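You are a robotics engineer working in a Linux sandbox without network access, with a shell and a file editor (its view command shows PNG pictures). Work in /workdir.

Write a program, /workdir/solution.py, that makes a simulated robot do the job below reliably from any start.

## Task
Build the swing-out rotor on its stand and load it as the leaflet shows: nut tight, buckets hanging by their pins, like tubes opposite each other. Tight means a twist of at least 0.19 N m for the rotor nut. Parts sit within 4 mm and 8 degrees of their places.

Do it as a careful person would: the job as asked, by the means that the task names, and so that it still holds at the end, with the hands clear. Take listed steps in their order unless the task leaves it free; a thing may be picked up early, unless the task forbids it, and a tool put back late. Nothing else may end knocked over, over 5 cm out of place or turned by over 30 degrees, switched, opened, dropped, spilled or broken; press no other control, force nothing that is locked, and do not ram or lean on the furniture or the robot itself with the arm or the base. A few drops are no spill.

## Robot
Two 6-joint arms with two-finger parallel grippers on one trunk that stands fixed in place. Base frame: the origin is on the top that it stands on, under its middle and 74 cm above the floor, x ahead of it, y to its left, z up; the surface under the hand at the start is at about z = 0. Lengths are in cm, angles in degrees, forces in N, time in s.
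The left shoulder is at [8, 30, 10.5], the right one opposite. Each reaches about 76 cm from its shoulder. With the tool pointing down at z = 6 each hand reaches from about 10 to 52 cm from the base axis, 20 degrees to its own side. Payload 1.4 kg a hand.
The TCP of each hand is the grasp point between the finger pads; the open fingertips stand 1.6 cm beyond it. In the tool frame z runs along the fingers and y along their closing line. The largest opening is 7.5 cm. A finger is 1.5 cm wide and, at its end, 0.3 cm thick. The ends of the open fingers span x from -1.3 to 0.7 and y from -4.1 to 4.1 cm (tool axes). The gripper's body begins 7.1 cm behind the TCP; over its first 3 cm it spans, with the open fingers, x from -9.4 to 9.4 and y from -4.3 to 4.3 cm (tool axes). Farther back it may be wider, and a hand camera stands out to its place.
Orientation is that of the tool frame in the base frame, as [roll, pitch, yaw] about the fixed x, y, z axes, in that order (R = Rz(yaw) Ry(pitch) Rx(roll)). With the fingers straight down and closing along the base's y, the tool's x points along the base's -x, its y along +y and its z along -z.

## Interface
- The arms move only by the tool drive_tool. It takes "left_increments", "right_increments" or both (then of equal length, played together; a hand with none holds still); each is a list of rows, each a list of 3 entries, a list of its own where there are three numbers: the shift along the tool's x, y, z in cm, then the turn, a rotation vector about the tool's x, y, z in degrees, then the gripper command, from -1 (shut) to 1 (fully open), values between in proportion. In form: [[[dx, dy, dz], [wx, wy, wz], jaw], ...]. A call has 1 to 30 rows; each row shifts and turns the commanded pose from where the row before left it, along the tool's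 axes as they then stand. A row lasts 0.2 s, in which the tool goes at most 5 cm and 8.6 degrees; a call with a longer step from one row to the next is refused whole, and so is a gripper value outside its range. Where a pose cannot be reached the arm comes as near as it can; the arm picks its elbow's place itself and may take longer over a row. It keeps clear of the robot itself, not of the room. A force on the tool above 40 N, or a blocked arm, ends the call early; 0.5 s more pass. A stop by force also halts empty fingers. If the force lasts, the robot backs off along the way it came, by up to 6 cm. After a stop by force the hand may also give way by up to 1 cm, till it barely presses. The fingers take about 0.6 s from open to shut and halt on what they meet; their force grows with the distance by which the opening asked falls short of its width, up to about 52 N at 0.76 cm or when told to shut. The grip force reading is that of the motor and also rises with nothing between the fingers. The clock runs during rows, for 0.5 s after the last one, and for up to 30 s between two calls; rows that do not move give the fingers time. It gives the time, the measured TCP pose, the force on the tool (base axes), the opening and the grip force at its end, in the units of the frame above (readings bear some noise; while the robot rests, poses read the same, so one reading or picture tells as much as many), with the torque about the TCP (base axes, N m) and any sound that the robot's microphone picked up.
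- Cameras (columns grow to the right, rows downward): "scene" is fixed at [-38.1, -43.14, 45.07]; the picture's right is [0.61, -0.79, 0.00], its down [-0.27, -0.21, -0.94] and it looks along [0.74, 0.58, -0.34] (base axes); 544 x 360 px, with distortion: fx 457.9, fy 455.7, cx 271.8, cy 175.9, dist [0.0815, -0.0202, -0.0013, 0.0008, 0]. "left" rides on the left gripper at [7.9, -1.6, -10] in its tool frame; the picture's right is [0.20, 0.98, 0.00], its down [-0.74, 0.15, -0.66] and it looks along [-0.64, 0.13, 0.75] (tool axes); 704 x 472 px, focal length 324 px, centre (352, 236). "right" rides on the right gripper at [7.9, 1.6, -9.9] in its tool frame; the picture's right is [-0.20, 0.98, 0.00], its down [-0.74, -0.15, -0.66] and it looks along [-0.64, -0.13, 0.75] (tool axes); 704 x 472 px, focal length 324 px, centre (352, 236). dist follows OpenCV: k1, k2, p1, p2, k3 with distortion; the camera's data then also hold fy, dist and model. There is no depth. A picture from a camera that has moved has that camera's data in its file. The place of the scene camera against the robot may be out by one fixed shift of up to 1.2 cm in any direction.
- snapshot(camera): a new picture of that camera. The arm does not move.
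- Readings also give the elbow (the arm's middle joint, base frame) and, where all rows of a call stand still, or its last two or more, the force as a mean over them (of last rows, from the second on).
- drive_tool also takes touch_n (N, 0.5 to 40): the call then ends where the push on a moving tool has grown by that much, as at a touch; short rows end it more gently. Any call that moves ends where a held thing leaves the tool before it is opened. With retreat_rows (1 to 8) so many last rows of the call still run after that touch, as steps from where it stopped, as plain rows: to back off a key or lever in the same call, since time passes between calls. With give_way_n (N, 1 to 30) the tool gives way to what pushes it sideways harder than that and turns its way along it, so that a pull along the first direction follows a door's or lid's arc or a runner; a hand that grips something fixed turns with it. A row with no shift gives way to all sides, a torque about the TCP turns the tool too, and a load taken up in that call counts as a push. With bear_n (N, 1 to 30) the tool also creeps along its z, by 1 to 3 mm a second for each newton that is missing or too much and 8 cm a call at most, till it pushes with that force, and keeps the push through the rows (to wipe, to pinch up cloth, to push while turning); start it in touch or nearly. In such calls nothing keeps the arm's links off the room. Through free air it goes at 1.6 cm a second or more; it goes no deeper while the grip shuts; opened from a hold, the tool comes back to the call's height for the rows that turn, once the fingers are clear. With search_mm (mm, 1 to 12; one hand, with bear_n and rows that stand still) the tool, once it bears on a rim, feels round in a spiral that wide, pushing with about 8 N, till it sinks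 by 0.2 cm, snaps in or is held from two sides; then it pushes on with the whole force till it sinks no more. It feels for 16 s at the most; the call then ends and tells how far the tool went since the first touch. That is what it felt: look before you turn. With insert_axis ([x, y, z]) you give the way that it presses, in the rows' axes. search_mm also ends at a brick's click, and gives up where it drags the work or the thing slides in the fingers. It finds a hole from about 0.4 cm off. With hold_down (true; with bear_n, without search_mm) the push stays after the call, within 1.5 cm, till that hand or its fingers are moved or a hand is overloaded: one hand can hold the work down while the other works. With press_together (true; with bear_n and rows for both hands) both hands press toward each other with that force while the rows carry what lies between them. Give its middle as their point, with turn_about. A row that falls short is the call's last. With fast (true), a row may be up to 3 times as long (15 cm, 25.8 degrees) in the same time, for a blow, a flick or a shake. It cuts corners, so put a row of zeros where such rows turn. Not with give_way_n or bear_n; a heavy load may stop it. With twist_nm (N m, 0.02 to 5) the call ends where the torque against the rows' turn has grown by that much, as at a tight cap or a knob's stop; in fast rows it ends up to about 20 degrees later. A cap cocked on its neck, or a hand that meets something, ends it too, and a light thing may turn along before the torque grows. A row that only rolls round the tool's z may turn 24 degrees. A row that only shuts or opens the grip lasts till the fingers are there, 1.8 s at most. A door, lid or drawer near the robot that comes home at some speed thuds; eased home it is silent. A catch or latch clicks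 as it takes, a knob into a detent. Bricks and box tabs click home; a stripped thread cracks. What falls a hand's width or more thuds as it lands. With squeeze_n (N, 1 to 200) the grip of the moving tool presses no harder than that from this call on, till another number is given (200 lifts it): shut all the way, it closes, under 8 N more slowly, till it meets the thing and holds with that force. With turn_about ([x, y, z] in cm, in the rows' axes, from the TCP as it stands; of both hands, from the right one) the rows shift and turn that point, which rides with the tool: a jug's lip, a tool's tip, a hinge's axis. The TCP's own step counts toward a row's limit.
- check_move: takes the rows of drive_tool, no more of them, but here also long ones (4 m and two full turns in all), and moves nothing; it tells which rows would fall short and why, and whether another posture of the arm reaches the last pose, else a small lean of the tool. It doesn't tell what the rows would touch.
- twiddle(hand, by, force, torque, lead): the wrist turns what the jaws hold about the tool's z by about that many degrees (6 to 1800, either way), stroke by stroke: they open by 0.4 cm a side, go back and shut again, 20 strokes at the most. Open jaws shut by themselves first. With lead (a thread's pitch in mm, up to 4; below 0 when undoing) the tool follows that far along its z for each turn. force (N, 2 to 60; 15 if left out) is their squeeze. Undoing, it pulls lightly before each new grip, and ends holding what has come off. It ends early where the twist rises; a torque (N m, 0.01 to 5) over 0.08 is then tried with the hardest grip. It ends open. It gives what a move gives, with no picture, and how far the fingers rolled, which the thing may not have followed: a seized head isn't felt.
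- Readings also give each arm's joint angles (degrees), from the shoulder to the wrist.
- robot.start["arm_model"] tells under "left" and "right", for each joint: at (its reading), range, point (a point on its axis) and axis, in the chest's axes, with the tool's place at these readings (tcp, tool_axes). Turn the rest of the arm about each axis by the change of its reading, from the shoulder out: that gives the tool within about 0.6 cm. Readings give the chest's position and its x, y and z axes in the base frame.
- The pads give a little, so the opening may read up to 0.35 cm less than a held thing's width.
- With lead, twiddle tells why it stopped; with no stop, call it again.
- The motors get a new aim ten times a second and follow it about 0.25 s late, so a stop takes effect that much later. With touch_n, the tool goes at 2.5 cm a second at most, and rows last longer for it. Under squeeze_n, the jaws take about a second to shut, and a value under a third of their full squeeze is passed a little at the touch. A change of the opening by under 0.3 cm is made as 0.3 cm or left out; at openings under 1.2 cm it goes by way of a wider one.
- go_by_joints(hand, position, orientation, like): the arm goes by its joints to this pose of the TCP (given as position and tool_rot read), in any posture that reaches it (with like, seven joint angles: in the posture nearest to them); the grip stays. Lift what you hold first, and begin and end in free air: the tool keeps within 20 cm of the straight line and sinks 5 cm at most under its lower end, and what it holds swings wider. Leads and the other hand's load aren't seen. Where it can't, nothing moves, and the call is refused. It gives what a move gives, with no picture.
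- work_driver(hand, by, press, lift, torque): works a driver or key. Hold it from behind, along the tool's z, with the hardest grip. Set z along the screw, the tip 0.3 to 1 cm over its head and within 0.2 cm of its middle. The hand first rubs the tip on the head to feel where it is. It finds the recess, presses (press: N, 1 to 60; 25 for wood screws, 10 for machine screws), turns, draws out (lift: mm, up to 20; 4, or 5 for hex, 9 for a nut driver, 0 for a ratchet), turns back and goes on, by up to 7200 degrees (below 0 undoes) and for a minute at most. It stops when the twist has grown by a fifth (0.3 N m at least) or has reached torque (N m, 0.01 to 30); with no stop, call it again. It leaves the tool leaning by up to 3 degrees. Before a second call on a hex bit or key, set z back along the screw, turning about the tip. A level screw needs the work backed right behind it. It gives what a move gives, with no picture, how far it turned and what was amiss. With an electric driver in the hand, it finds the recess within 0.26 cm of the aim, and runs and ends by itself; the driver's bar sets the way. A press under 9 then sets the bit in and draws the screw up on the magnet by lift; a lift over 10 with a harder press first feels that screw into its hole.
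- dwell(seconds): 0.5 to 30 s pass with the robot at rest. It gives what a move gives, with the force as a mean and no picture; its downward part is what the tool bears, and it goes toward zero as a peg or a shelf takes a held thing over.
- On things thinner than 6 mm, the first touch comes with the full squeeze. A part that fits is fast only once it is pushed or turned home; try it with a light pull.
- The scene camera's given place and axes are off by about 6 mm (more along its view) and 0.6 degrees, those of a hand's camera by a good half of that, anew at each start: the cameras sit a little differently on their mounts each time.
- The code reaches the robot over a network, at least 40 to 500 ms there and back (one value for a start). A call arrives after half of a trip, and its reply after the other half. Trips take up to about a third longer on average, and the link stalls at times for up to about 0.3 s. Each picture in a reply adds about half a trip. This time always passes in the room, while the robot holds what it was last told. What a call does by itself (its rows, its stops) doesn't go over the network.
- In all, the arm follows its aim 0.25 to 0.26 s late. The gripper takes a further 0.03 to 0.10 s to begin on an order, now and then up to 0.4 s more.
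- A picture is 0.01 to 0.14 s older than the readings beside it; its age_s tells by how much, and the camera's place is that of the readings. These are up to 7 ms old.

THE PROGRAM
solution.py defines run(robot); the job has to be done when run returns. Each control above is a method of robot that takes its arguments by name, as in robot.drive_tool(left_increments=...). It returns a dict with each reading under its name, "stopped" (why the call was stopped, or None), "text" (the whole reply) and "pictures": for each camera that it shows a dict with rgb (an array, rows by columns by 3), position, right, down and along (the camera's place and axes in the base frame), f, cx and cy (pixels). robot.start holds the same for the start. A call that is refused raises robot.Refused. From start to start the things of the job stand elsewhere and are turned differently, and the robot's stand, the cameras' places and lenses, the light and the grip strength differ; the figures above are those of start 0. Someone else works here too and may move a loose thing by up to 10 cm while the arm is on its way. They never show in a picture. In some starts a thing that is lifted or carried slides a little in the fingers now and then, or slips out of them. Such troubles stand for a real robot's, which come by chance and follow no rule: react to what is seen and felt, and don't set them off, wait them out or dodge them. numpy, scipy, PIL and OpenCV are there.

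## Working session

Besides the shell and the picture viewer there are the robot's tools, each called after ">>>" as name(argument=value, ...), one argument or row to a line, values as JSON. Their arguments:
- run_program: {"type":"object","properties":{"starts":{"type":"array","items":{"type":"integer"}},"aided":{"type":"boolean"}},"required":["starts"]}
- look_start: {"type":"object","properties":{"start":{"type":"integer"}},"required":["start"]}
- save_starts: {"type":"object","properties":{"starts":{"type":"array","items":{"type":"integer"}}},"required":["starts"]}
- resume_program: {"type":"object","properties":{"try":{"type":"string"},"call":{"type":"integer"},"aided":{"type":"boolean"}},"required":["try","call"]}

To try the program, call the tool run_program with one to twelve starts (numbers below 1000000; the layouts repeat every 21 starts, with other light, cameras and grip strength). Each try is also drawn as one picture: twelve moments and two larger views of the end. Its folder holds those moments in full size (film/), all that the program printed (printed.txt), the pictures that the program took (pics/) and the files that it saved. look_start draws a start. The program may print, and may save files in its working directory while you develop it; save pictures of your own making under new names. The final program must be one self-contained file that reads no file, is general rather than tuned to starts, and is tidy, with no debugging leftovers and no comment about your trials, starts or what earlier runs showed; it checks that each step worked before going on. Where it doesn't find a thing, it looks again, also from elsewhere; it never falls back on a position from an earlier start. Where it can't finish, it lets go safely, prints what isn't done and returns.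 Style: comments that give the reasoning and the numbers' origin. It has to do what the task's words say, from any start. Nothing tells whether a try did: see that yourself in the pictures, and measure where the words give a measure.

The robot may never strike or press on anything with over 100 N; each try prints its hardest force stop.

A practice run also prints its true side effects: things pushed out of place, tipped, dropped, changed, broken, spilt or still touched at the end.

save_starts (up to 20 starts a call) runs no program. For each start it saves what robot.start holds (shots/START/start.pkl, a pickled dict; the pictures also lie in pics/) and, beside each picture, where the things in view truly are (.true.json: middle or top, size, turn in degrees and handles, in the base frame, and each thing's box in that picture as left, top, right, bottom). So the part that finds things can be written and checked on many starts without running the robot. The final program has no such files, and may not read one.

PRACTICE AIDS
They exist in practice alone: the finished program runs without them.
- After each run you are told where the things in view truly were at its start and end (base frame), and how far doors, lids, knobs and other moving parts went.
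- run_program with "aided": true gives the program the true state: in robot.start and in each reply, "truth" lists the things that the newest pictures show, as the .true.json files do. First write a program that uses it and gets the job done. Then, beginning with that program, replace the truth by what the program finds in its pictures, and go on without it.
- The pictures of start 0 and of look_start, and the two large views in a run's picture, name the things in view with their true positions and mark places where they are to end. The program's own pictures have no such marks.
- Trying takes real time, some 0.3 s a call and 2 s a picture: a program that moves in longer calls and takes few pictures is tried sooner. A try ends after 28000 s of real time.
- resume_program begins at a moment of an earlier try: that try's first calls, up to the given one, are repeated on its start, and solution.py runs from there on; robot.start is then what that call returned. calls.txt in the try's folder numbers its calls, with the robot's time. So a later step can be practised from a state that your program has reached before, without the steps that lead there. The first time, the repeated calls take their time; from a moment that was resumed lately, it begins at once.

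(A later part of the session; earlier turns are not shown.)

```bash
cd /workdir && cat src/c_picture.py src/e_kin.py
```

```text
# ---------------------------------------------------------------------------- pictures

PIXEL_NOISE = 0.4  # of one edge sample; generous, as neighbours err alike
MW = [0.5, 0.5, 0.35, 4, 0.08, 20, 600, 0.5]
Fit = collections.namedtuple("Fit", "step info pull quality share count surprise merit")


def camera_pose(data):
    axes = np.array([data["right"], data["down"], data["along"]]).T
    return pose(data["position"], Rotation.from_matrix(axes).as_matrix())


def pick_pixels(image, pixels, interpolation=cv2.INTER_LINEAR, beyond=None):
    """The image's values at pixels of any array shape."""
    flat = np.clip(pixels, -9, 9000).astype(np.float32).reshape(-1, 2)
    grid = np.resize(flat, (len(flat) // 512 + 1, 512, 2))  # remap() takes no long rows
    border = cv2.BORDER_REPLICATE if beyond is None else cv2.BORDER_CONSTANT
    values = cv2.remap(image, grid, None, interpolation, None, border, beyond or 0)
    return values.reshape(-1, *image.shape[2:])[:len(flat)].reshape(pixels.shape[:-1]
                                                                    + image.shape[2:])


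class Picture:
    """A hand camera's picture, with the means to measure parts in it."""

    def __init__(self, data, hand):
        self.hand, self.eye, self.gap = hand, hand.eye, hand.gap
        self.focal, self.centre = data["f"], np.array([data["cx"], data["cy"]]) - 0.5
        self.read = camera_pose(data) @ inv(self.eye.given_mount)
        self.camera = None  # its true pose, as the map has it
        rgb = np.asarray(data["rgb"], np.float32)
        if np.any(data.get("dist", 0)):
            lens = np.array([[self.focal, 0, self.centre[0]], [0, self.focal, self.centre[1]], EZ])
            rgb = cv2.undistort(rgb, lens, np.array(data["dist"], float))
        self.size = np.array(rgb.shape[1::-1])
        # The root evens out the grain between dark and bright parts.
        self.image = cv2.GaussianBlur(np.sqrt(rgb * 255), (0, 0), 0.7)
        smooth = cv2.GaussianBlur(self.image, (0, 0), 1.0)
        slopes = np.stack([cv2.Sobel(smooth, -1, k, 1 - k, scale=1 / 8) for k in (1, 0)], -1)
        strongest = (slopes ** 2).sum(-1).argmax(-1)
        self.slope = np.take_along_axis(slopes, strongest[..., None, None], 2)[:, :, 0]
        self.grain = max(1.5, 4 * float(np.median(norm(self.slope[::4, ::4]))))
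        light = np.log(cv2.GaussianBlur(rgb, (0, 0), 1.2) + 4)
        self.tone = np.dstack([light[..., 0] - light[..., 1], light[..., 2] - light[..., 1],
                               light[..., 1]])
        self.table_tone = None
        self.colours = {}
        self.mask = np.zeros(self.size[::-1], np.uint8)

    def project(self, points, camera=None):
        camera = self.camera if camera is None else camera
        local = (points - camera[:3, 3]) @ camera[:3, :3]
        return local[..., :2] / np.maximum(local[..., 2:], 0.05) * self.focal + self.centre

    def mask_hand(self):
        """Marks the pixels that the hand itself covers."""
        mask = np.zeros(self.size[::-1], np.uint8)
        solids = [s for solid in FINGER_SOLIDS for s in on_fingers(solid, self.gap)]
        for solid in [*solids, list(itertools.product((-9, 0.3), (-4.4, 4.4), (-7.2, -10.5)))]:
            pixels = np.clip(self.project(np.array(solid), self.eye.mount), -4000, 4000)
            cv2.fillConvexPoly(mask, cv2.convexHull(pixels.round().astype(np.int32)), 1)
        self.mask = cv2.dilate(mask, np.ones((9, 9), np.uint8))
        self.mask[:3] = self.mask[-3:] = self.mask[:, :3] = self.mask[:, -3:] = 1

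    def shows(self, pixels):
        return pick_pixels(self.mask, pixels, cv2.INTER_NEAREST, beyond=1) == 0

    def greenest(self):
        """The tint of the greener of the bright pixels: the table's, if it is in view."""
        tones = self.tone[::6, ::6][self.mask[::6, ::6] == 0]
        tones = tones[tones[:, 2] > np.percentile(tones[:, 2], 90) - 0.45]
        green = tones[:, 0] + tones[:, 1]
        return np.median(tones[green <= np.percentile(green, 15) + 0.04, :2], 0)

    def expose(self):
        """A camera's colour cast stays, while its exposure changes from picture to picture."""
        tones = self.tone[::6, ::6][self.mask[::6, ::6] == 0]
        table = norm(tones[:, :2] - self.eye.table_tint) < 0.025
        light = np.median(tones[table, 2]) if table.mean() > 0.03 else np.percentile(tones[:, 2], 70)
        self.table_tone = np.r_[self.eye.table_tint, light]

    def colour(self, shape):
        """From 0 to 1, how much each pixel has the shape's colour; NaN where the hand is."""
        if shape not in self.colours:
            low, high = np.array(shape.colour, np.float32).T
            tone = self.tone - self.table_tone.astype(np.float32)
            within = np.minimum(tone - low, high - tone) / np.float32([0.02, 0.02, 0.1])
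            within = np.minimum(np.minimum(within[..., 0], within[..., 1]), within[..., 2])
            self.colours[shape] = np.where(self.mask, np.nan, np.clip(within + 0.5, 0, 1))
        return self.colours[shape]

    def share_of(self, shape, frames, probes):
        """For each pose: the share of these points that has the shape's colour, if half show."""
        values = pick_pixels(self.colour(shape), self.project(carry(frames, probes)),
                             cv2.INTER_NEAREST, beyond=math.nan)
        shown = np.isfinite(values).sum(-1)
        return np.where(shown > 0.45 * len(probes), np.nansum(values, -1) / (shown + 1e-9), np.nan)

    def colour_match(self, shape, frames):
        """For each pose: how much more of its colour is inside the outline than around it."""
        return self.share_of(shape, frames, shape.inside) - self.share_of(shape, frames, shape.outside)

    def outline(self, shape, frame, others=(), keyed=True):
        """The edge samples in view, some 3 pixels apart, and how many an unhidden part has."""
        eye = self.camera[:3, 3]
        own_eye = carry(inv(frame), eye)
        stride = 3 * norm(own_eye - shape.middle) / self.focal / shape.spacing
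        edges = shape.edges(own_eye)
        edges = edges[np.unique(np.arange(0, len(edges), max(stride, 1)).astype(int))]
        edges = edges[~shape.hides(edges[:, :3], own_eye, -0.025) & (edges[:, 6] <= keyed)]
        points = carry(frame, edges[:, :3])
        seen = self.shows(self.project(points))
        for other, other_frame in others:
            back = inv(other_frame)
            seen[seen] = ~other.hides(carry(back, points[seen]), carry(back, eye), 0.06)
        return edges[seen], len(edges)

    def sides(self, shape, edges, frame):
        """For each edge sample, whether the part shows on the side of its normal and on the other."""
        eye = carry(inv(frame), self.camera[:3, 3])
        way = edges[:, :3] - eye
        aside = 1.5 * norm(way)[:, None] / self.focal * unit(np.cross(way, edges[:, 3:6]))
        return np.c_[tuple(shape.hides(eye + 3 * (way + side * aside), eye, 0) for side in (1, -1))]

    def linearise(self, edges, frame, pivot):
        """Pixels and normals of edge samples, and how a step of the part moves them across."""
        points = carry(frame, edges[:, :3])
        pixels = self.project(points)
        along = unit(self.project(points + 0.01 * edges[:, 3:6] @ frame[:3, :3].T) - pixels)
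        normals = along[:, ::-1] * (-1, 1)
        depth = np.maximum((points - self.camera[:3, 3]) @ self.camera[:3, 2], 1)
        push = np.c_[self.focal * normals, -(normals * (pixels - self.centre)).sum(1)]
        push = push @ self.camera[:3, :3].T / depth[:, None]
        return pixels, normals, np.c_[push, np.radians(np.cross(points - pivot, push))]

    def find_edges(self, pixels, normals, reach):
        """Offset along the normal and strength of the edge that best matches each sample."""
        offsets = np.arange(-reach - 1, reach + 1.01, 0.5)
        line = pixels[:, None] + offsets[:, None] * normals[:, None]
        aside = 1.2 * normals[:, None, ::-1] * (-1, 1)
        profile = pick_pixels(self.image, np.array([line - aside, line, line + aside]),
                              cv2.INTER_CUBIC).mean(0)
        slope = np.sqrt(((profile[:, 2:] - profile[:, :-2]) ** 2).mean(2))
        before, here, after, offsets = slope[:, :-2], slope[:, 1:-1], slope[:, 2:], offsets[2:-2]
        here_is_peak = (here >= before) & (here > after) & (here > self.grain)
        merit = here_is_peak * np.sqrt(here) * np.exp(-0.5 * (offsets / (0.6 * reach)) ** 2)
        exact = offsets + 0.25 * (before - after) / np.minimum(before - 2 * here + after, -1e-6)
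        best = np.arange(len(pixels)), merit.argmax(1)
        return exact[best] * here_is_peak[best], here[best] * here_is_peak[best]

    def best_shift(self, pixels, normals, reach):
        """The shift in the picture that lays the samples on the most edges."""
        steps = np.arange(-reach, reach + 1, 2.0)
        shifts = np.stack(np.meshgrid(steps, steps), -1).reshape(-1, 2)
        few = slice(None, None, len(pixels) // 150 + 1)
        slopes = pick_pixels(self.slope, pixels[few] + shifts[:, None])
        across = abs((slopes * normals[few]).sum(-1))
        lengthwise = abs((slopes * normals[few, ::-1] * (-1, 1)).sum(-1))
        merit = np.clip(across - lengthwise, 0, 3 * self.grain).mean(1)
        return shifts[(merit * np.exp(-0.15 * (norm(shifts) / reach) ** 2)).argmax()]

    def outlines(self, parts, motion, rough):
        """The edge samples of several parts that are moved as one, where they are before it.

        Also tells their sides(), and the share of all samples that is in view.
        """
        found, hidden = [], 0
        for shape, frame, others, keyed in parts:
            others = [(other, motion @ other_frame) for other, other_frame in others]
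            edges, count = self.outline(shape, motion @ frame, others, keyed)
            hidden += count - len(edges)
            sides = self.sides(shape, edges, motion @ frame)
            edges = np.c_[carry(frame, edges[:, :3]), edges[:, 3:6] @ frame[:3, :3].T, sides]
            # Inner edges are faint and would catch on the outline while the pose is rough.
            outer = ~sides.all(1)
            few = rough and outer.sum() > len(outer) / 4 and shape not in (ROTOR, *TUBES)
            found.append(edges[outer] if few else edges)
        edges = np.vstack(found)
        return edges, edges[:, 6:], len(edges) / max(len(edges) + hidden, 1)

    def colour_across(self, shape, pixels, normals, sides):
        """From -1 to 1, how well the shape's colour keeps to its own sides of these edge samples."""
        beside = pixels[:, None] + np.c_[[2.5, -2.5]] * normals[:, None]
        tint = pick_pixels(self.colour(shape), beside, cv2.INTER_NEAREST, beyond=math.nan)
        return (np.nansum((tint - 0.5) * (2 * sides - 1), 1) * sides.any(1)).mean()

    def fit(self, parts, pivot, spread, start=None):
        """Fits parts to the edges as one body, from a pose whose error has this covariance.

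        Each part is given as shape, pose, what may hide it, and whether its turn is known. The
        result's step about the pivot leads to the fitted pose; info and pull are the normal
        equations of the picture alone. None means that too little is in view.
        """
        prior = inv(spread + 1e-6 * np.eye(6))
        step = np.zeros(6) if start is None else start
        for stage, reach in enumerate((0, 6, 4, 3, 2, 2)):
            motion = nudged(np.eye(4), step, pivot)
            if stage in (0, 1, 3):
                edges, sides, share = self.outlines(parts, motion, stage < 3)
                if len(edges) < 16:
                    return None
            pixels, normals, moves = self.linearise(edges, motion, pivot + step[:3])
            if reach:
                offsets, strength = self.find_edges(pixels, normals, reach)
            else:
                doubt = math.sqrt(np.percentile(((moves @ spread) * moves).sum(1), 90))
                if doubt < 1.5:
                    continue
                far = min(3 * doubt // 2 * 2, 50 if start is None else 10)
                offsets = normals @ self.best_shift(pixels, normals, far)
                strength = np.full(len(edges), 0.3 * self.grain)
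            offsets = offsets + moves @ step
            centre = start if start is not None and stage < 2 else np.zeros(6)
            for _ in range(4):  # reweighted least squares, so that stray edges lose their say
                miss = offsets - moves @ step
                weight = np.minimum(strength / (4 * self.grain), 1) / PIXEL_NOISE ** 2
                weight = weight / (1 + (miss / (0.25 * reach)) ** 2) if reach else weight
                info, pull = (moves.T * weight) @ moves, (moves.T * weight) @ offsets
                step = np.linalg.solve(info + prior, pull + prior @ centre)
        matched = (strength > 0) & (abs(offsets - moves @ step) < 0.8)
        quality = np.average(matched, weights=2 - sides.all(1))
        # Like edges lie side by side on these parts; strength and colour tell the right ones.
        merit = MW[0] * quality + MW[1] * np.mean(matched * np.minimum(strength / (MW[3] * self.grain), 1))
        if len(parts) == 1 and parts[0][0] in PARTS:
            merit += MW[2] * self.colour_across(parts[0][0], pixels, normals, sides)
        surprise = step @ prior @ step
        return Fit(step, info, pull, quality, share, len(edges), surprise, merit - surprise / 200)

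    def find_turn(self, shape, frame, others):
        """The turn at which the pins or the square shaft match; None where it is not clear."""
        turns = np.arange(0, shape.period, 2.5)
        merits = np.zeros(len(turns))
        for k, turn in enumerate(turns):
            turned = frame @ upright((0, 0, 0), turn)
            edges = self.outline(shape, turned, others)[0]
            edges = edges[edges[:, 6] > 0]
            if len(edges):
                offsets, strength = self.find_edges(*self.linearise(edges, turned, EZ)[:2], 2)
                merits[k] = np.sum(np.minimum(strength / (3 * self.grain), 1)
                                   * np.exp(-(offsets / 0.9) ** 2) - 0.25)
        best = merits.argmax()
        rival = merits[abs(wrap(turns - turns[best], shape.period)) > 14].max()
        return turns[best] if merits[best] > max(3, 1.4 * rival + 1) else None


class Eye:
    """A hand camera's place on its gripper, which the open fingers' outline tells."""

    # The mounts are off by some 3 mm and 0.3 degrees.
    SPREAD = np.diag([0.35, 0.35, 0.35, 0.35, 0.35, 0.35]) ** 2

    def __init__(self, data, tool):
        self.given_mount = self.mount = inv(tool) @ camera_pose(data)
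        self.info, self.pull = inv(self.SPREAD), np.zeros(6)
        self.table_tint = None

    def calibrate(self, picture):
        picture.camera = self.given_mount
        shift = lever(-self.given_mount[:3, 3])
        fit = picture.fit([(FINGERS, np.eye(4), (), True)], np.zeros(3), shift @ self.SPREAD @ shift.T)
        if fit and fit.quality > 0.5:
            self.info, self.pull = self.info + shift.T @ fit.info @ shift, self.pull + shift.T @ fit.pull
            step = shift @ np.linalg.solve(self.info, self.pull)
            self.mount = inv(nudged(np.eye(4), step, np.zeros(3))) @ self.given_mount


# The part of the table where the job's things may stand, in steps of 0.5 cm.
TABLE_X, TABLE_Y = np.arange(-12, 85, 0.5), np.arange(-58, 80, 0.5)
TABLE_GRID = np.stack(np.meshgrid(TABLE_X, TABLE_Y, [0.0], indexing="ij"), -1).reshape(-1, 3)

class Linkage:
    """An arm's geometry, from the robot's own arm model."""

    def __init__(self, start, side):
        model = start["arm_model"][side]
        real = [0, 1, 3, 4, 5, 6]  # the third of the seven joints is a dummy
        point = np.array(model["point"])[real] + start["chest position"]
        axis = np.array(model["axis"])[real]
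        reach = np.linalg.lstsq(np.c_[axis[4], -axis[5]], point[5] - point[4], rcond=None)[0][0]
        wrist = point[4] + reach * axis[4]  # where the last two axes meet
        tcp = np.array(model["tcp"]) + start["chest position"]
        tool_axes = np.array(model["tool_axes"])
        self.base = np.r_[point[0, :2], point[1, 2]]
        self.shoulder_out = norm(point[1] - self.base)
        self.upper, self.fore, self.neck = norm(np.diff([*point[1:4], wrist], axis=0))
        self.wrist_in_tool = tool_axes @ (wrist - tcp)
        self.zero, self.sign = np.zeros(6), np.ones(6)
        angles, _, axes = self.solve(pose(tcp, tool_axes.T)[None])
        self.sign = np.sign((axes[0] * axis).sum(1))
        self.zero = np.array(model["at"])[real] - self.sign * angles[0]
        self.range = np.array(model["range"])[real]

    def solve(self, tools):
        """For each tool pose, elbow up: joint angles, a point on each joint's axis, the axes."""
        along = tools[:, :3, 2]
        wrist = carry(tools, [self.wrist_in_tool])[:, 0]
        swing = np.degrees(np.arctan2(*(wrist - self.base).T[1::-1]))
        out, side = heading(swing), heading(swing + 90)
        lean = (along * side).sum(1)
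        neck = unit(along - lean[:, None] * side)
        shoulder, knuckle = self.base + self.shoulder_out * out, wrist - self.neck * neck
        span = norm(knuckle - shoulder)

        def from_vertical(v):
            return np.arctan2((v * out).sum(1), v[:, 2]) % (2 * math.pi)

        def corner(a, b, opposite):
            return np.arccos(np.clip((a * a + b * b - opposite * opposite) / (2 * a * b), -1, 1))

        lift = from_vertical(knuckle - shoulder) - corner(self.upper, span, self.fore)
        bend = math.pi - corner(self.upper, self.fore, span)
        elbow = shoulder + self.upper * (np.sin(lift)[:, None] * out + np.cos(lift)[:, None] * EZ)
        cross = np.cross(neck, side)
        roll = np.arctan2((np.cross(-cross, tools[:, :3, 0]) * along).sum(1),
                          -(cross * tools[:, :3, 0]).sum(1))
        angles = np.degrees([np.radians(swing), lift, bend, from_vertical(neck) - lift - bend,
                             np.arcsin(np.clip(lean, -1, 1)), roll]).T
        points = np.stack([self.base + 0 * out, shoulder, elbow, knuckle, wrist, wrist], 1)
        axes = np.stack([EZ + 0 * out, side, side, side, cross, along], 1)
        return self.zero + self.sign * wrap(angles), points, axes

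    def leeway(self, tools):
        """Degrees left to the nearest joint limit or to a straight elbow, and the joints' places."""
        angles, points, _ = self.solve(tools)
        left = np.minimum(angles - self.range[:, 0], self.range[:, 1] - angles).min(1)
        bend = self.sign[2] * (angles[:, 2] - self.zero[2])
        # Near a straight elbow 4 degrees of bend give as little room as 1 does elsewhere.
        return np.minimum(left, (bend - 12) / 4), points
```

```bash
cd /workdir && cat src/f_map.py
```

```text
# ---------------------------------------------------------------------------- the map

# A fit counts if half of its edges are found and its chi-square against the map is not too high.
LEAST_QUALITY, MOST_SURPRISE = 0.5, 22


def spread(shift, turn):
    """A covariance from standard deviations of the shift and the turn (each one or three)."""
    return np.diag(np.r_[np.broadcast_to(shift, 3), np.broadcast_to(turn, 3)] ** 2.0)


class Hand:
    """Where a hand truly is, given what its motors read."""

    # Standard deviations of the errors: the six joints' zeros, the sag of three joints at 30 cm
    # of overhang, the arm's foot, the tool, and a rest that holds only near the last picture.
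    ERRORS = np.r_[0.6, 0.6, 0.6, 2.4, 2.0, 2.4, [0.35] * 3, 2.0, 2.0, 1.0, 0.4, 0.9, 0.3,
                   [0.15] * 3, [0.5] * 3, [0.08] * 3, [0.2] * 3]

    def __init__(self, start, side):
        self.side, self.linkage = side, Linkage(start, side)
        self.read = self.anchor = self.home = self.pose_in(start)
        self.eye = Eye(start["pictures"][side], self.read)
        self.errors = np.zeros(len(self.ERRORS))
        self.slot = self.rest = None  # where its errors are in the map's filter

    def pose_in(self, reply):
        axes = Rotation.from_euler("xyz", reply[self.side + "_tool_rot"], degrees=True)
        return pose(reply[self.side + "_position"], axes.as_matrix())

    def nearness(self, reads):
        """From 1 at the posture of the last picture to 0 far from it."""
        apart = (norm(reads[..., :3, 3] - self.anchor[:3, 3])
                 + 0.3 * norm(rotvec(reads @ inv(self.anchor))))
        return np.exp(-apart / 25)

    def effects(self, reads):
        """For each reading, the step about the TCP that each of the errors makes."""
        _, points, axes = self.linkage.solve(reads)
        tcp = reads[:, None, :3, 3]
        joints = np.concatenate([np.radians(np.cross(axes, tcp - points)), axes], 2)
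        overhang = (np.cross(axes[:, 1:4], tcp - points[:, 1:4]) @ EZ)[..., None] / 30
        joints = np.concatenate([joints, joints[:, 1:4] * overhang], 1).transpose(0, 2, 1)
        return np.concatenate([joints, lever(tcp[:, 0] - self.linkage.base), in_axes(reads),
                               self.nearness(reads)[:, None, None] * np.eye(6)], 2)

    def true(self, read=None):
        read = self.read if read is None else read
        return nudged(read, self.effects(read[None])[0] @ self.errors, read[:3, 3])

    def to_read(self, tools, rounds=3):
        """What the motors will read when the tool truly has these poses."""
        reads = tools
        for _ in range(rounds):
            steps = self.effects(reads) @ self.errors
            reads = pose(tools[:, :3, 3] - steps[:, :3], rot(-steps[:, 3:]) @ tools[:, :3, :3])
        return reads


class Thing:
    """A part in the map. Its pose is given in its parent: a hand, another thing, or the room."""

    def __init__(self, shape, local, slot):
        self.shape, self.local, self.slot, self.parent = shape, local, slot, None
        self.turn_known = shape.period == 0 or shape in (ROTOR, LEAFLET)
        self.merit = 0.0  # rises with each picture that shows it, falls with each that should
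        self.origin = local  # where it stood before it was taken
        self.seat = None  # where it was put
        self.checked = False  # whether it was seen to sit there
        self.failed = []  # the hands and tool poses with which it gave trouble

    @property
    def frame(self):
        if self.parent is None:
            return self.local
        return (self.parent.true() if isinstance(self.parent, Hand) else self.parent.frame) @ self.local

    @property
    def place(self):
        return self.frame[:3, 3]

    @property
    def middle(self):
        return carry(self.frame, self.shape.middle)

    @property
    def bearers(self):
        """The things that it rests on, from the nearest down."""
        return [self.parent, *self.parent.bearers] if isinstance(self.parent, Thing) else []


def standing(shape, shift):
    """How well the pose of a part that stands free is known; tubes lean in their rack."""
    lean = 1.5 if shape in TUBES else 0.1
    return spread((shift, shift, 0.08 if shape in TUBES else 0.02), (lean, lean, 4 * shift))


def play_of(shape):
    """How a part can shift and turn in its seat."""
    if shape is BUCKET:  # it swings about its pins, and slides a little along them
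        return (lever(-PIN_HEIGHT * EZ) @ spread((0.04, 0.08, 0.03), (0.3, 2.0, 1.0))
                @ lever(-PIN_HEIGHT * EZ).T)
    return spread((0.06, 0.06, 0.03), {ROTOR: (0.15, 0.15, 2.0), NUT: 0.3}.get(shape, 0.8))


class Map:
    """One Kalman filter over the hands' errors and the things' poses (each in its own axes)."""

    def __init__(self, hands):
        self.hands, self.things = hands, []
        self.cover = np.zeros((0, 0))
        self.random = np.random.default_rng(0)
        for hand in hands:
            hand.slot, hand.errors = self.allot(np.diag(hand.ERRORS ** 2)), 0 * hand.ERRORS
            hand.rest = slice(hand.slot.stop - 6, hand.slot.stop)
        for hand in hands:  # at the start pose they turn the tool, but hardly shift the TCP
            rows = np.zeros((6, len(self.cover)))
            rows[:, hand.slot] = hand.effects(hand.home[None])[0]
            self.update(rows, np.diag([1, 1, 1, 0, 0, 0]) / 0.35 ** 2, np.zeros(6))

    def allot(self, covariance):
        slot = slice(len(self.cover), len(self.cover) + len(covariance))
        self.cover = np.pad(self.cover, (0, len(covariance)))
        self.cover[slot, slot] = covariance
        return slot

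    def add(self, shape, frame, covariance):
        self.things.append(Thing(shape, frame, self.allot(covariance)))
        return self.things[-1]

    def of(self, *shapes):
        return [thing for thing in self.things if thing.shape in shapes]

    def put(self, thing, parent, local, covariance):
        """Gives a thing a new pose, and forgets what was known of the old one."""
        thing.parent, thing.local = parent, local
        self.cover[thing.slot] = self.cover[:, thing.slot] = 0
        self.cover[thing.slot, thing.slot] = covariance

    def loosen(self, thing, covariance):
        self.cover[thing.slot, thing.slot] += covariance

    def rows(self, node, pivot):
        """The step about the pivot that each unknown makes a hand or a thing take."""
        rows = np.zeros((6, len(self.cover)))
        while isinstance(node, Thing):
            frame = node.frame
            rows[:, node.slot] = lever(pivot - frame[:3, 3]) @ in_axes(frame)
            node = node.parent
        if node:
            rows[:, node.slot] = lever(pivot - node.true()[:3, 3]) @ node.effects(node.read[None])[0]
        return rows

    def update(self, rows, info, pull):
        gain = self.cover @ rows.T @ inv(np.eye(6) + info @ rows @ self.cover @ rows.T)
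        change = gain @ pull
        self.cover -= gain @ info @ rows @ self.cover
        self.cover = (self.cover + self.cover.T) / 2
        for hand in self.hands:
            hand.errors = hand.errors + change[hand.slot]
        for thing in self.things:
            step = change[thing.slot]
            thing.local = thing.local @ pose(step[:3], rot(step[3:]))

    def begin(self, picture):
        """Takes the hand to a picture's posture, where its passing error is partly a new one."""
        hand = picture.hand
        hand.read = picture.read
        kept = min(hand.nearness(hand.read), 0.97)
        hand.errors[-6:] *= kept
        self.cover[hand.rest] *= kept
        self.cover[:, hand.rest] *= kept
        self.cover[hand.rest, hand.rest] += (1 - kept ** 2) * np.diag(hand.ERRORS[-6:] ** 2)
        hand.anchor = hand.read
        picture.camera = hand.true() @ hand.eye.mount
        picture.mask_hand()
        picture.expose()

    def in_front(self, picture, thing):
        """The shapes and poses of the things that may hide part of this one."""
        def cone(shape, frame):
            way = carry(frame, shape.height / 2 * EZ) - picture.camera[:3, 3]
            size = math.hypot(shape.radius + 1, shape.height / 2)
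            return unit(way), math.asin(min(size / norm(way), 1))

        way, width = cone(thing.shape, thing.frame)
        others = [(other.shape, other.frame) for other in self.things if other is not thing]
        return [other for other in others for other_way, other_width in [cone(*other)]
                if math.acos(np.clip(way @ other_way, -1, 1)) < width + other_width]

    def try_fit(self, picture, things, doubt, restarts=0):
        """The best fit of things as one body, about the first one's middle.

        It is softened by its systematic errors; for several things, by their play as well.
        """
        shape, frame, pivot = things[0].shape, things[0].frame, things[0].middle
        way = pivot - picture.camera[:3, 3]
        # Outlines look up to 0.15 pixels too wide or narrow, and sizes are known to 0.3 per cent.
        size = 1.3 if shape in TUBES else shape.radius + shape.height / 3
        scale = 0.003 + 0.15 * norm(way) / picture.focal / size
        bias = spread(0.006 + 0.0005 * norm(way), 25 * scale) * (30 if shape is LEAFLET else 1)
        bias[:3, :3] += np.outer(way, way) * scale ** 2
        bias += spread(0.05, 0.25) * (len(things) > 1)
        parts = [(thing.shape, thing.frame, self.in_front(picture, thing), thing.turn_known)
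                 for thing in things]
        fit = start = None
        for attempt in range(restarts + 1):
            new = picture.fit(parts, pivot, doubt + bias, start)
            if new and (new.share > 0.25 or new.count > 50) and (not fit or new.merit > fit.merit):
                fit = new
            # Later restarts go on from the best fit, along the ways that it fixes least.
            if fit and attempt >= MW[7] * restarts:
                start = self.random.multivariate_normal(fit.step, inv(inv(doubt + bias) + fit.info / MW[6]))
            elif restarts:
                start = self.random.multivariate_normal(np.zeros(6), doubt)
        if fit is None:
            return None
        soften = inv(np.eye(6) + fit.info @ bias)
        return fit._replace(info=soften @ fit.info, pull=soften @ fit.pull)

    def measure(self, picture, things, slot=None, slack=None, thorough=False):
        """Looks for things where the map has them: True, False, or None if they are out of view.

        With slack, the unknowns of the slot may have jumped by that much since the last picture.
        That is believed where it explains the picture clearly better.
        """
        def good(fit):
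            return fit and fit.quality > LEAST_QUALITY and fit.surprise < MOST_SURPRISE

        hand, pivot = picture.hand, things[0].middle
        rows = self.rows(things[0], pivot) - self.rows(hand, pivot)
        doubt = rows @ self.cover @ rows.T
        fit = tight = self.try_fit(picture, things, doubt)
        self.note(picture, things, fit, False)
        if slack is not None and (thorough or (fit and not (good(fit) and fit.quality > 0.72))):
            doubt = doubt + rows[:, slot] @ slack @ rows[:, slot].T
            loose = self.try_fit(picture, things, doubt, MW[5] * thorough)
            if good(loose) and not (good(fit) and loose.merit < fit.merit + MW[4]):
                self.cover[slot, slot] += slack
                fit = loose
                self.note(picture, things, fit, True)
        if len(things) > 1 and fit is tight and good(fit):
            return True  # no jump; the things are then measured one by one
        if not good(fit):
            return False if fit and fit.share > 0.5 else None
        self.update(rows, fit.info, fit.pull)
        picture.camera = hand.true() @ hand.eye.mount
        return True

    def note(self, *args):
        pass

    def turn(self, picture, thing):
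        """Finds the turn of the stand's shaft or of a bucket's pins afresh, from near by."""
        near = norm(thing.place - picture.camera[:3, 3]) < (24 if thing.turn_known else 33)
        covered = thing.seat or any(rotor.parent is thing for rotor in self.of(ROTOR))
        if thing.shape not in (STAND, BUCKET) or covered or not near:
            return
        turn = picture.find_turn(thing.shape, thing.frame, self.in_front(picture, thing))
        if turn is None or (thing.turn_known and abs(wrap(turn, thing.shape.period)) < 4):
            return
        twist = upright((0, 0, 0), wrap(turn, thing.shape.period))
        change = np.eye(len(self.cover))
        change[thing.slot, thing.slot] = in_axes(twist).T
        self.cover = change @ self.cover @ change.T
        self.loosen(thing, spread(0, (0, 0, 3)))
        thing.local, thing.turn_known = thing.local @ twist, True
        for child in self.things:
            if child.parent is thing:
                child.local = inv(twist) @ child.local
        self.measure(picture, [thing])

    def in_view(self, picture, farthest):
        """The things ahead of the camera, those that look largest first."""
        found = []
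        for thing in self.things:
            distance = norm(thing.middle - picture.camera[:3, 3])
            rim = picture.focal * thing.shape.radius / distance
            off_centre = abs(picture.project(thing.middle) - picture.centre)
            if thing.shape.colour and distance < farthest and all(off_centre < picture.size / 2 + rim):
                found.append((-rim * (thing.shape is not LEAFLET), len(found), thing))
        return [thing for *_, thing in sorted(found)]

    def discover(self, picture, shape):
        """Adds the parts of one kind that stand in view and are not in the map yet."""
        eye = picture.camera[:3, 3]
        spots = TABLE_GRID + TUBE_FOOT * (shape in TUBES) * EZ
        spots = spots[norm(spots - eye) < 30 + 9 * shape.radius + 3 * shape.height]
        spots = spots[(abs(picture.project(spots + shape.middle) - picture.centre)
                       < picture.size / 2).all(1)]
        core = ring(2.9, 1.2, 6) if shape is ROTOR else shape.inside[::len(shape.inside) // 5]
        tint = pick_pixels(picture.colour(shape), picture.project(spots[:, None] + core), beyond=0)
        spots = spots[(tint > 0.5).mean(1) > (0.8 if shape is ROTOR else 0.4)]
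        if shape is ROTOR:  # it is costly to try in all turns, so leave out wide pale areas
            around = picture.project(spots[:, None] + ring(9.2, 0, 12))
            spots = spots[(pick_pixels(picture.colour(shape), around) > 0.5).mean(1) < 0.4]
        if not len(spots):
            return []
        away = np.degrees(np.arctan2(*(spots - eye).T[1::-1]))
        yaws = np.arange(0, 90, 6.0)[:, None] + 0 * away if shape is ROTOR else away[None]
        frames = pose(spots, rot(yaws.reshape(-1, 1) * EZ).reshape(*yaws.shape, 3, 3))
        frames = frames.reshape(-1, 4, 4)
        matches = np.nan_to_num(picture.colour_match(shape, frames))
        rows = self.rows(picture.hand, eye)
        camera_doubt = rows @ self.cover @ rows.T
        matches[self.taken(shape, frames[:, :3, 3])] = 0
        found = []
        for _ in range(shape.count + 5):
            if matches.max() < 0.4:
                break
            frame = frames[matches.argmax()].copy()
            close = norm(frames[:, :3, 3] - frame[:3, 3]) < max(2, shape.radius)
            frame[:3, 3] = frames[close & (matches > matches.max() - 0.04), :3, 3].mean(0)
            matches[close] = 0
            pivot = carry(frame, shape.middle)
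            doubt = (lever(shape.middle) @ standing(shape, 0.6) @ lever(shape.middle).T
                     + lever(pivot - eye) @ camera_doubt @ lever(pivot - eye).T)
            fit = self.try_fit(picture, [Thing(shape, frame, None)], doubt)
            if fit is None:
                continue
            fitted = nudged(frame, fit.step, pivot)
            match = picture.colour_match(shape, fitted[None])[0]
            if (fit.share > 0.5 and fit.quality > LEAST_QUALITY and fit.quality + match > 1.25
                    and fit.surprise < MOST_SURPRISE and not self.taken(shape, fitted[:3, 3])):
                thing = self.add(shape, frame, standing(shape, 5))
                rows = self.rows(thing, pivot) - self.rows(picture.hand, pivot)
                self.update(rows, fit.info, fit.pull)
                picture.camera = picture.hand.true() @ picture.hand.eye.mount
                thing.merit = fit.quality * match
                found.append(thing)
        return found

    def taken(self, shape, places):
        """Whether a part at these places would stand where the map has another."""
        taken = np.zeros(places.shape[:-1], bool)
        for thing in self.things:
            if thing.shape is LEAFLET:
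                taken |= (abs(carry(inv(thing.frame), places)[..., :2]) < (21, 9.6)).all(-1)
            elif thing.shape is not RACK and thing.parent is None:
                room = 0.75 * (min(thing.shape.radius, 6) + min(shape.radius, 6))
                taken |= norm(places[..., :2] - thing.place[:2]) < room
        return taken

    @staticmethod
    def from_above(pictures, shape):
        """For each spot of the table, from -1 to 1, how often it has the shape's colour."""
        votes, voters = np.zeros((2, len(TABLE_GRID)))
        for picture in pictures:
            tint = pick_pixels(picture.colour(shape), picture.project(TABLE_GRID),
                               cv2.INTER_NEAREST, beyond=math.nan)
            votes += np.nan_to_num(2 * tint - 1)
            voters += np.isfinite(tint)
        return np.float32(votes / (voters + 0.2)).reshape(len(TABLE_X), -1)

    def find_leaflet(self, pictures):
        """Finds the leaflet's lower edge, where paper meets table in the view from above."""
        paper = self.from_above(pictures, LEAFLET)
        around = np.moveaxis(np.mgrid[-27:27.1:0.5, -27:27.1:0.5], 0, -1)
        best = 0.0, None
        for yaw in np.arange(-180, 0, 2.0):  # it faces the robot's side of the table
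            x, y = np.moveaxis(around @ rot(yaw * EZ)[:2, :2], -1, 0)
            on = (abs(x) < 21) & (y > -9.65) & (y < -7)
            off = (abs(x) < 24) & (y > -12) & (y < -7) & ~on
            on, off = (cv2.filter2D(paper, -1, np.float32(strip / strip.sum()),
                                    borderType=cv2.BORDER_CONSTANT) for strip in (on, off))
            merit = np.maximum(on, 0) * np.maximum(-off, 0)
            if merit.max() > best[0]:
                best = merit.max(), upright(TABLE_GRID[merit.argmax()], yaw)
        if best[0] > 0.15:
            self.add(LEAFLET, best[1], spread((1.5, 0.7, 0.02), (0.5, 0.1, 2)))
```

```bash
cd /workdir && cat src/g_arm.py src/h_plan.py
```

```text
# ---------------------------------------------------------------------------- moving an arm

class Arm(Hand):
    """Drives one arm through true poses."""

    # A swing that dies away leaves each joint in the middle of its band of friction.
    SHAKE = np.repeat((2.0, -1.5, 1.1, -0.8, 0.5, -0.25, 0.0), 2)
    SHAKE_AXES = unit(np.array(list(itertools.product((1, 2, 3), range(-3, 4), range(-3, 4))), float))
    DROP = 1.2  # the last stretch of every approach leads down, so that friction acts alike

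    def __init__(self, robot, side):
        super().__init__(robot.start, side)
        self.robot = robot
        self.aim = self.read  # the commanded pose, which the rows' increments add to
        self.lag = np.zeros(6)  # by how much the aim must lead, coming down; in outward_axes()
        self.opening, self.squeeze = OPEN, 200
        self.gap = robot.start[side + "_finger_gap"]
        self.load = None
        self.parked = False

    def take_in(self, reply):
        self.reply = reply
        self.read, self.gap = self.pose_in(reply), reply[self.side + "_finger_gap"]
        self.twist = reply[self.side + "_ft_torque"][2]  # about the vertical

    def begin(self):
        """The commanded pose is not told, so this sets it: a little over the present one."""
        start, aim = self.robot.start, raised(self.read, 2.0)
        try:
            self.take_in(self.robot.go_by_joints(hand=self.side, position=aim[:3, 3].tolist(),
                                                 orientation=start[self.side + "_tool_rot"],
                                                 like=start[self.side + "_joint angles"]))
            self.aim = self.read if self.reply["stopped"] else aim
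        except self.robot.Refused:
            pass  # then it is within a centimetre of the reading, which arrive() makes up for

    def rows(self, aims):
        steps = inv(np.array([self.aim, *aims[:-1]])) @ np.array(aims)
        jaw = float(2 * self.opening / OPEN - 1)
        return {self.side + "_increments": [[step[:3, 3].tolist(), rotvec(step).tolist(), jaw]
                                            for step in steps]}

    def reaches(self, tool):
        """Asks the robot, which keeps a margin of its own from its body."""
        return "fall short" not in self.robot.check_move(**self.rows(self.aims_for([tool])))["text"]

    def play(self, aims):
        """Commands one pose a row. Returns why the robot stopped early, if it did."""
        self.parked = False
        for first in range(0, len(aims), 30):
            part = aims[first:first + 30]
            try:
                self.take_in(self.robot.drive_tool(**self.rows(part), squeeze_n=self.squeeze))
            except self.robot.Refused as refusal:
                return str(refusal)
            self.aim = part[-1]
            if self.reply["stopped"]:
                self.aim = self.read
                return self.reply["stopped"]
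        return None

    def outward_axes(self, tools):
        """Turns a step in axes that swing with the arm (x outward, z up) into the base's axes."""
        x, y, _ = (tools[..., :3, 3] - self.linkage.base).T
        return in_axes(rot(np.multiply.outer(np.degrees(np.arctan2(y, x)), EZ)))

    def aims_for(self, tools):
        reads = self.to_read(np.array(tools))
        steps = self.outward_axes(reads) @ self.lag
        return pose(reads[:, :3, 3] + steps[:, :3], rot(steps[:, 3:]) @ reads[:, :3, :3])

    def run(self, aims):
        """Plays aims, with further rows between those too far apart, and comes to rest."""
        aims = [self.aim, *aims]
        stopped = self.play([*(aim for pair in zip(aims, aims[1:]) for aim in between(*pair, 4, 8)),
                             aims[-1]])
        if stopped:
            raise Trouble(f"the {self.side} arm was stopped: {stopped}")

    def follow(self, tools, opening=None):
        self.opening = self.opening if opening is None else opening
        self.run(self.aims_for(tools))
        if norm(self.true()[:3, 3] - tools[-1][:3, 3]) > 2.5:
            self.aim = self.read
            raise Trouble(f"the {self.side} arm fell short")
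        # Over hundreds of calls the sum of the increments drifts from the robot's own by some
        # millimetres. In free air the reading is unbiased, so the sum is drawn toward it.
        tcp = self.aim[:3, 3]
        self.aim = nudged(self.aim, 0.2 * step_between(self.aim, self.read, tcp), tcp)

    def rise(self, height):
        """Moves straight up, or down; slowly at first, while a part may still be in its hole."""
        self.run([raised(self.aim, math.copysign(z, height))
                  for z in [*np.arange(0.3, abs(height), 0.9), abs(height)]])

    def set_opening(self, opening):
        self.opening = min(opening, OPEN)
        self.run([self.aim])

    def shut(self, squeeze):
        self.squeeze, self.opening = squeeze, 0.0
        self.run([self.aim] * 2)

    def shake(self, aim, pivot, amounts):
        """Aims that swing about the pivot, round the axis that stirs all joints best."""
        joints = lever(pivot - aim[:3, 3]) @ self.effects(aim[None])[0, :, :6]
        swing = self.linkage.solve(aim[None])[2][0, 1]  # the shoulder's axis
        axes = self.SHAKE_AXES @ np.array([swing, np.cross(swing, EZ), EZ])
        stir = abs(np.linalg.pinv(joints, 1e-3)[:, 3:] @ axes.T).min(0)
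        axis = axes[stir.argmax()] * min(0.8 / stir.max(), 1.8)
        return [about(pivot, amount * axis) @ aim for amount in amounts]

    def arrive(self, goal, pivot, within, tries=4):
        """Comes down to a pose until the pivot, which rides with the tool, is that near its place."""
        miss = step_between(self.true(), goal, pivot)
        for attempt in range(tries):
            aim = self.aims_for([goal])[0]
            top = raised(aim, self.DROP)
            above = raised(self.aim, max(top[2, 3] - self.aim[2, 3], 0))
            # A small miss is mended without the swing, which scatters by half a millimetre itself.
            rough = norm(miss[:2]) > 0.22 or norm(miss[3:]) > 1.3
            swing = self.shake(top, pivot + self.DROP * EZ, self.SHAKE) if rough else []
            self.run([above, top, *swing, *raised(aim, self.DROP * np.array([0.7, 0.4, 0.2, 0.07, 0]))])
            miss = step_between(self.true(), goal, pivot)
            self.lag += self.outward_axes(goal).T @ lever(goal[:3, 3] - pivot) @ miss
            if norm(self.lag[:3]) > 2.0 or norm(self.lag[3:]) > 5:  # more than friction does
                self.lag = np.zeros(6)
                raise Trouble(f"the {self.side} hand is held back")
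            if norm(miss[:3] * (1, 1, 0.4)) < within and norm(miss[3:]) < 0.6 + 6 * within:
                return
# ---------------------------------------------------------------------------- planning

# Balls that fill a finger, as (x, distance outward from the pad, z, radius), and the hand behind.
FINGER_BALLS = np.array([(x, out, z, radius) for xs, out, z, radius in (
    ((-0.5, 0.35), 0.1, 1.2, 0.3), ((-1.2, -0.4, 0.35), 0.15, 0.3, 0.42),
    ((-2.0, -0.9, 0.2), 0.25, -1.0, 0.6), ((-3.1, -1.6, 0.0), 0.5, -2.5, 0.85),
    ((-5.2, -2.8, -0.3), 0.85, -4.2, 1.2), ((-7.5, -4.2, -0.7), 1.3, -6.1, 1.55)) for x in xs])
BODY_BALLS = np.array([(x, y, -9.0, 2.4) for x in (-7.2, -4.4, -1.6) for y in (-2.4, 2.4)]
                      + [(-4.4, 0, -13, 3.5), (-4.4, 0, -17, 3.8), (-8, 0, -17, 3.5), (3, 0, -12, 2)])
PAD = np.array([-0.1, 0, 0.9])  # the point of the pads that is set on a part's axis
ARM_FOOT = Shape("foot", 2, 5.6, 14.5).drum(5.6, 0, 14.5)
MAST = Shape("mast", 1, 10.0, 70.0).drum(5.2, 0, 10).box((-10, -3, 0), (1.5, 3, 70))
MAST_PLACE = (-2, 0, 0)  # the robot's camera mast, between the arms
YAWS, PITCHES = np.arange(0, 360, 10.0), np.arange(-12, 73, 6.0)
PARKED = (55, 21, 22, 0, 18)
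SLACK = 1.5  # by this much the fingers open wider than a part


def mirrored(arm, posture):
    """A posture of the left arm, as Planner.posture() gives it, for either arm."""
    return np.array(posture, float) * (1 if arm.side == "left" else (-1, 1, 1, -1, 1))


def grips_on(shape, frame):
    """Tool poses that hold an upright part, for each of YAWS (from its own) and PITCHES."""
    axes = hand_axes(yaw_of(frame) + YAWS[:, None], PITCHES)
    dip = (-(FINGER_OUTLINE[1:4] - PAD) @ axes[..., 2, :, None])[..., 0].max(-1)
    pad = frame[:3, 3] + np.multiply.outer(GRIPS[shape].floor + dip, frame[:3, 2])
    return pose(pad - axes @ PAD, axes)


def over_turns(merits, period):
    """For each of YAWS, the best merit among the turns that leave a part looking the same."""
    return np.max([np.roll(merits, k, 0) for k in range(0, len(YAWS), int(period // 10) or 1)], 0)


def load_balls(thing):
    """Balls that fill a held part, in the tool frame."""
    shape = thing.shape
    if shape is ROTOR:
        middles, radius = np.r_[ring(7, 0.6, 8), ring(4.2, 0.6, 8), ring(1.5, 0.6, 4)], 1.2
    else:
        radius = shape.radius + 0.5 * (shape is BUCKET)
        lowest = min(0.8 * radius, shape.height / 2)
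        middles = np.outer(np.arange(lowest, shape.height, radius), EZ)
    return np.c_[carry(thing.local, middles), np.full(len(middles), radius)]


class Planner:
    """Judges poses by reach and by room, and finds ways between them."""

    def __init__(self):
        self.world = None
        self.random = np.random.default_rng(0)

    def balls(self, arm, tools, gap, load=None):
        """Middles and radii of the balls that fill the arm: hand and load first, then links."""
        fingers = [(FINGER_BALLS + (0, gap / 2, 0, 0)) * (1, side, 1, 1) for side in (1, -1)]
        camera = [*arm.eye.mount[:3, 3] - 0.5 * arm.eye.mount[:3, 2], 2.3]
        own = np.vstack([*fingers, BODY_BALLS, camera, *([load_balls(load)] if load else [])])
        joints = arm.linkage.solve(tools)[1]
        links = [joints[:, k] + share * (joints[:, k + 1] - joints[:, k])
                 for k in (1, 2) for share in (0.4, 0.6, 0.8, 1.0)]
        return (np.concatenate([carry(tools, own[:, :3]), np.stack(links, 1)], 1),
                np.r_[own[:, 3], [4.2] * len(links)])

    def room(self, arm, tools, gap, load=None, skip=()):
        """For each tool pose, the least distance of arm and load from everything else."""
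        middles, radii = self.balls(arm, tools, gap, load)
        hand = np.arange(len(radii)) < len(radii) - 8
        apart = np.minimum(middles[..., 2] - radii, 4.0)
        apart[:, :2 * len(FINGER_BALLS)] += 1.0  # the fingers are meant to come near the table
        other = next(each for each in self.world.hands if each is not arm)
        solids = [(thing.shape, thing.frame, True) for thing in self.world.things
                  if thing not in skip and thing is not arm.load]
        solids += [(MAST, pose(MAST_PLACE), True),
                   (ARM_FOOT, pose(other.linkage.base * (1, 1, 0)), True),
                   (ARM_FOOT, pose(arm.linkage.base * (1, 1, 0)), hand)]
        for shape, frame, which in solids:
            reach = math.hypot(shape.radius, shape.height / 2) + radii + 2
            near = which & (norm(middles - carry(frame, shape.height / 2 * EZ)) < reach)
            if near.any():
                distance = shape.distance(carry(inv(frame), middles[near]))
                distance -= np.broadcast_to(radii, near.shape)[near] + 0.6 * (shape is LEAFLET)
                apart[near] = np.minimum(apart[near], distance)
        # One arm moves at a time, while the other is parked.
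        other_middles, other_radii = self.balls(other, self.parking(other)[None], 0.0)
        big = other_radii > 1.1
        for middle, radius in zip(other_middles[0, big], other_radii[big]):
            if norm(tools[:, :3, 3] - middle).min() < 35:
                apart = np.minimum(apart, norm(middles - middle) - radii - radius - 2)
        # The hand's camera stands out toward the arm's own links.
        camera = 2 * len(FINGER_BALLS) + len(BODY_BALLS)
        own = norm(middles[:, ~hand] - middles[:, camera, None]).min(1) - 6.0
        own = np.minimum(own, ARM_FOOT.distance(middles[:, camera] - arm.linkage.base * (1, 1, 0)) - 3.3)
        return np.minimum(apart.min(1), own)

    def leeway(self, arm, tools):
        return arm.linkage.leeway(arm.to_read(tools, 1))[0]

    def merit(self, arm, tools, lift, gap, skip):
        """How good each pose is to work at and to leave upward; -inf where it will not do."""
        shape, tools = tools.shape[:-2], tools.reshape(-1, 4, 4)
        leeway = np.minimum(self.leeway(arm, tools), self.leeway(arm, raised(tools, lift)))
        room = np.where(leeway > 1.5, 4.0, -1.0)
        for height in (0, 1.2, *np.arange(3, lift, 2.5), lift):
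            fit = room > 0.3
            if fit.any():
                room[fit] = np.minimum(room[fit], self.room(arm, raised(tools[fit], height), gap,
                                                            skip=skip))
        outward = unit((tools[:, :3, 3] - arm.linkage.base) * (1, 1, 0))
        askew = np.degrees(np.arccos(np.clip((np.cross(tools[:, :3, 1], EZ) * outward).sum(1), -1, 1)))
        pitch = np.degrees(np.arccos(np.clip(-tools[:, 2, 2], -1, 1)))
        # A steep hand sees a seat best, and one in line with its arm moves most truly.
        merit = (2 * np.minimum(room, 1.6) + 0.3 * np.minimum(leeway, 6) - (askew / 70) ** 2
                 - (pitch / 28) ** 2)
        return np.where(room > 0.3, merit, -np.inf).reshape(shape)

    @staticmethod
    def posture(arm, tool):
        """Bearing, distance, height, yaw from the bearing and pitch: the terms of a way."""
        x, y, _ = tool[:3, 3] - arm.linkage.base
        bearing, (yaw, pitch) = math.degrees(math.atan2(y, x)), hand_angles(tool)
        return np.array([bearing, math.hypot(x, y), tool[2, 3], wrap(yaw - bearing), pitch])

    @staticmethod
    def tools_at(arm, postures):
        bearing, out, height, yaw, pitch = np.array(postures, float).T
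        places = arm.linkage.base * (1, 1, 0) + out[:, None] * heading(bearing)
        return pose(places + np.outer(height, EZ), hand_axes(bearing + yaw, pitch))

    def parking(self, arm):
        return self.tools_at(arm, [mirrored(arm, PARKED)])[0]

    @staticmethod
    def leg(start, end):
        """Postures from one to another, a row of at most 2.5 cm and 6 degrees apart."""
        change = end - start
        length = norm(change[:3] * (math.radians(max(start[1], end[1])), 1, 1))
        turn = math.hypot(max(abs(change[0] + change[3]), abs(change[3])), change[4])
        count = int(max(length / 2.5, turn / 6)) + 1
        return start + np.outer(np.arange(1, count + 1) / count, change)

    def route(self, arm, goal, gap):
        """Tool poses that lead to the goal: straight if possible, else higher and farther in."""
        ends = np.array([arm.true(), goal])
        start, end = (self.posture(arm, tool) for tool in ends)
        end_room = self.room(arm, ends, gap, arm.load) - 0.15
        least_leeway = min(1.5, self.leeway(arm, ends).min() - 0.5)

        def free(legs):
            tools = self.tools_at(arm, np.vstack(legs))
            away = norm(tools[:, None, :3, 3] - ends[:, :3, 3])
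            needed = np.minimum((end_room + 0.25 * away).min(1), 1.4)
            good = self.leeway(arm, tools) > least_leeway
            if good.any():
                good[good] = self.room(arm, tools[good], gap, arm.load) > needed[good]
            return [part.all() for part in np.split(good, np.cumsum([len(leg) for leg in legs])[:-1])]

        def grown(paths, count):
            """These paths, and more that go on to a further stop in free air, mostly up and in."""
            stems = [paths[k] for k in self.random.integers(len(paths), size=count)]
            last = np.array([stem[-1] for stem in stems])
            rise, back, unwind, tip = self.random.random((4, count)) ** np.c_[[0.8, 2.5, 2, 2]]
            _, out, height, yaw, pitch = last.T
            tried = last + np.c_[0 * out, back * (20 - out), rise * np.maximum(4, 30 - height),
                                 -unwind * yaw, tip * (38 - pitch)]
            if len(paths) > 1 or count > 12:  # the easy ways have failed, so feel round nearer by
                tried += (last - tried) * self.random.random((count, 1)) ** 2
                tried += self.random.normal(0, (5, 3, 0.5, 5, 5), (count, 5))
            fine = free([self.leg(*pair) for pair in zip(last, tried)])
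            return paths + [[*stem, stop] for stem, stop, good in zip(stems, tried, fine) if good]

        def along(path):
            return np.vstack([self.leg(*pair) for pair in zip(path, path[1:])])

        outs, backs = [[start]], [[end]]
        for count in (12, 40, 80, 160, 160, None):
            pairs = list(itertools.product(outs, backs))
            pairs = [pairs[k] for k in self.random.permutation(len(pairs))[:170]]
            fine = free([self.leg(out[-1], back[-1]) for out, back in pairs])
            ways = [along(out + back[::-1]) for out, back in itertools.compress(pairs, fine)]
            if ways:
                return [*self.tools_at(arm, min(ways, key=len))[:-1], goal]
            if count:
                outs, backs = grown(outs, count), grown(backs, count)
        raise NoWay(f"no free way for the {arm.side} arm")
```

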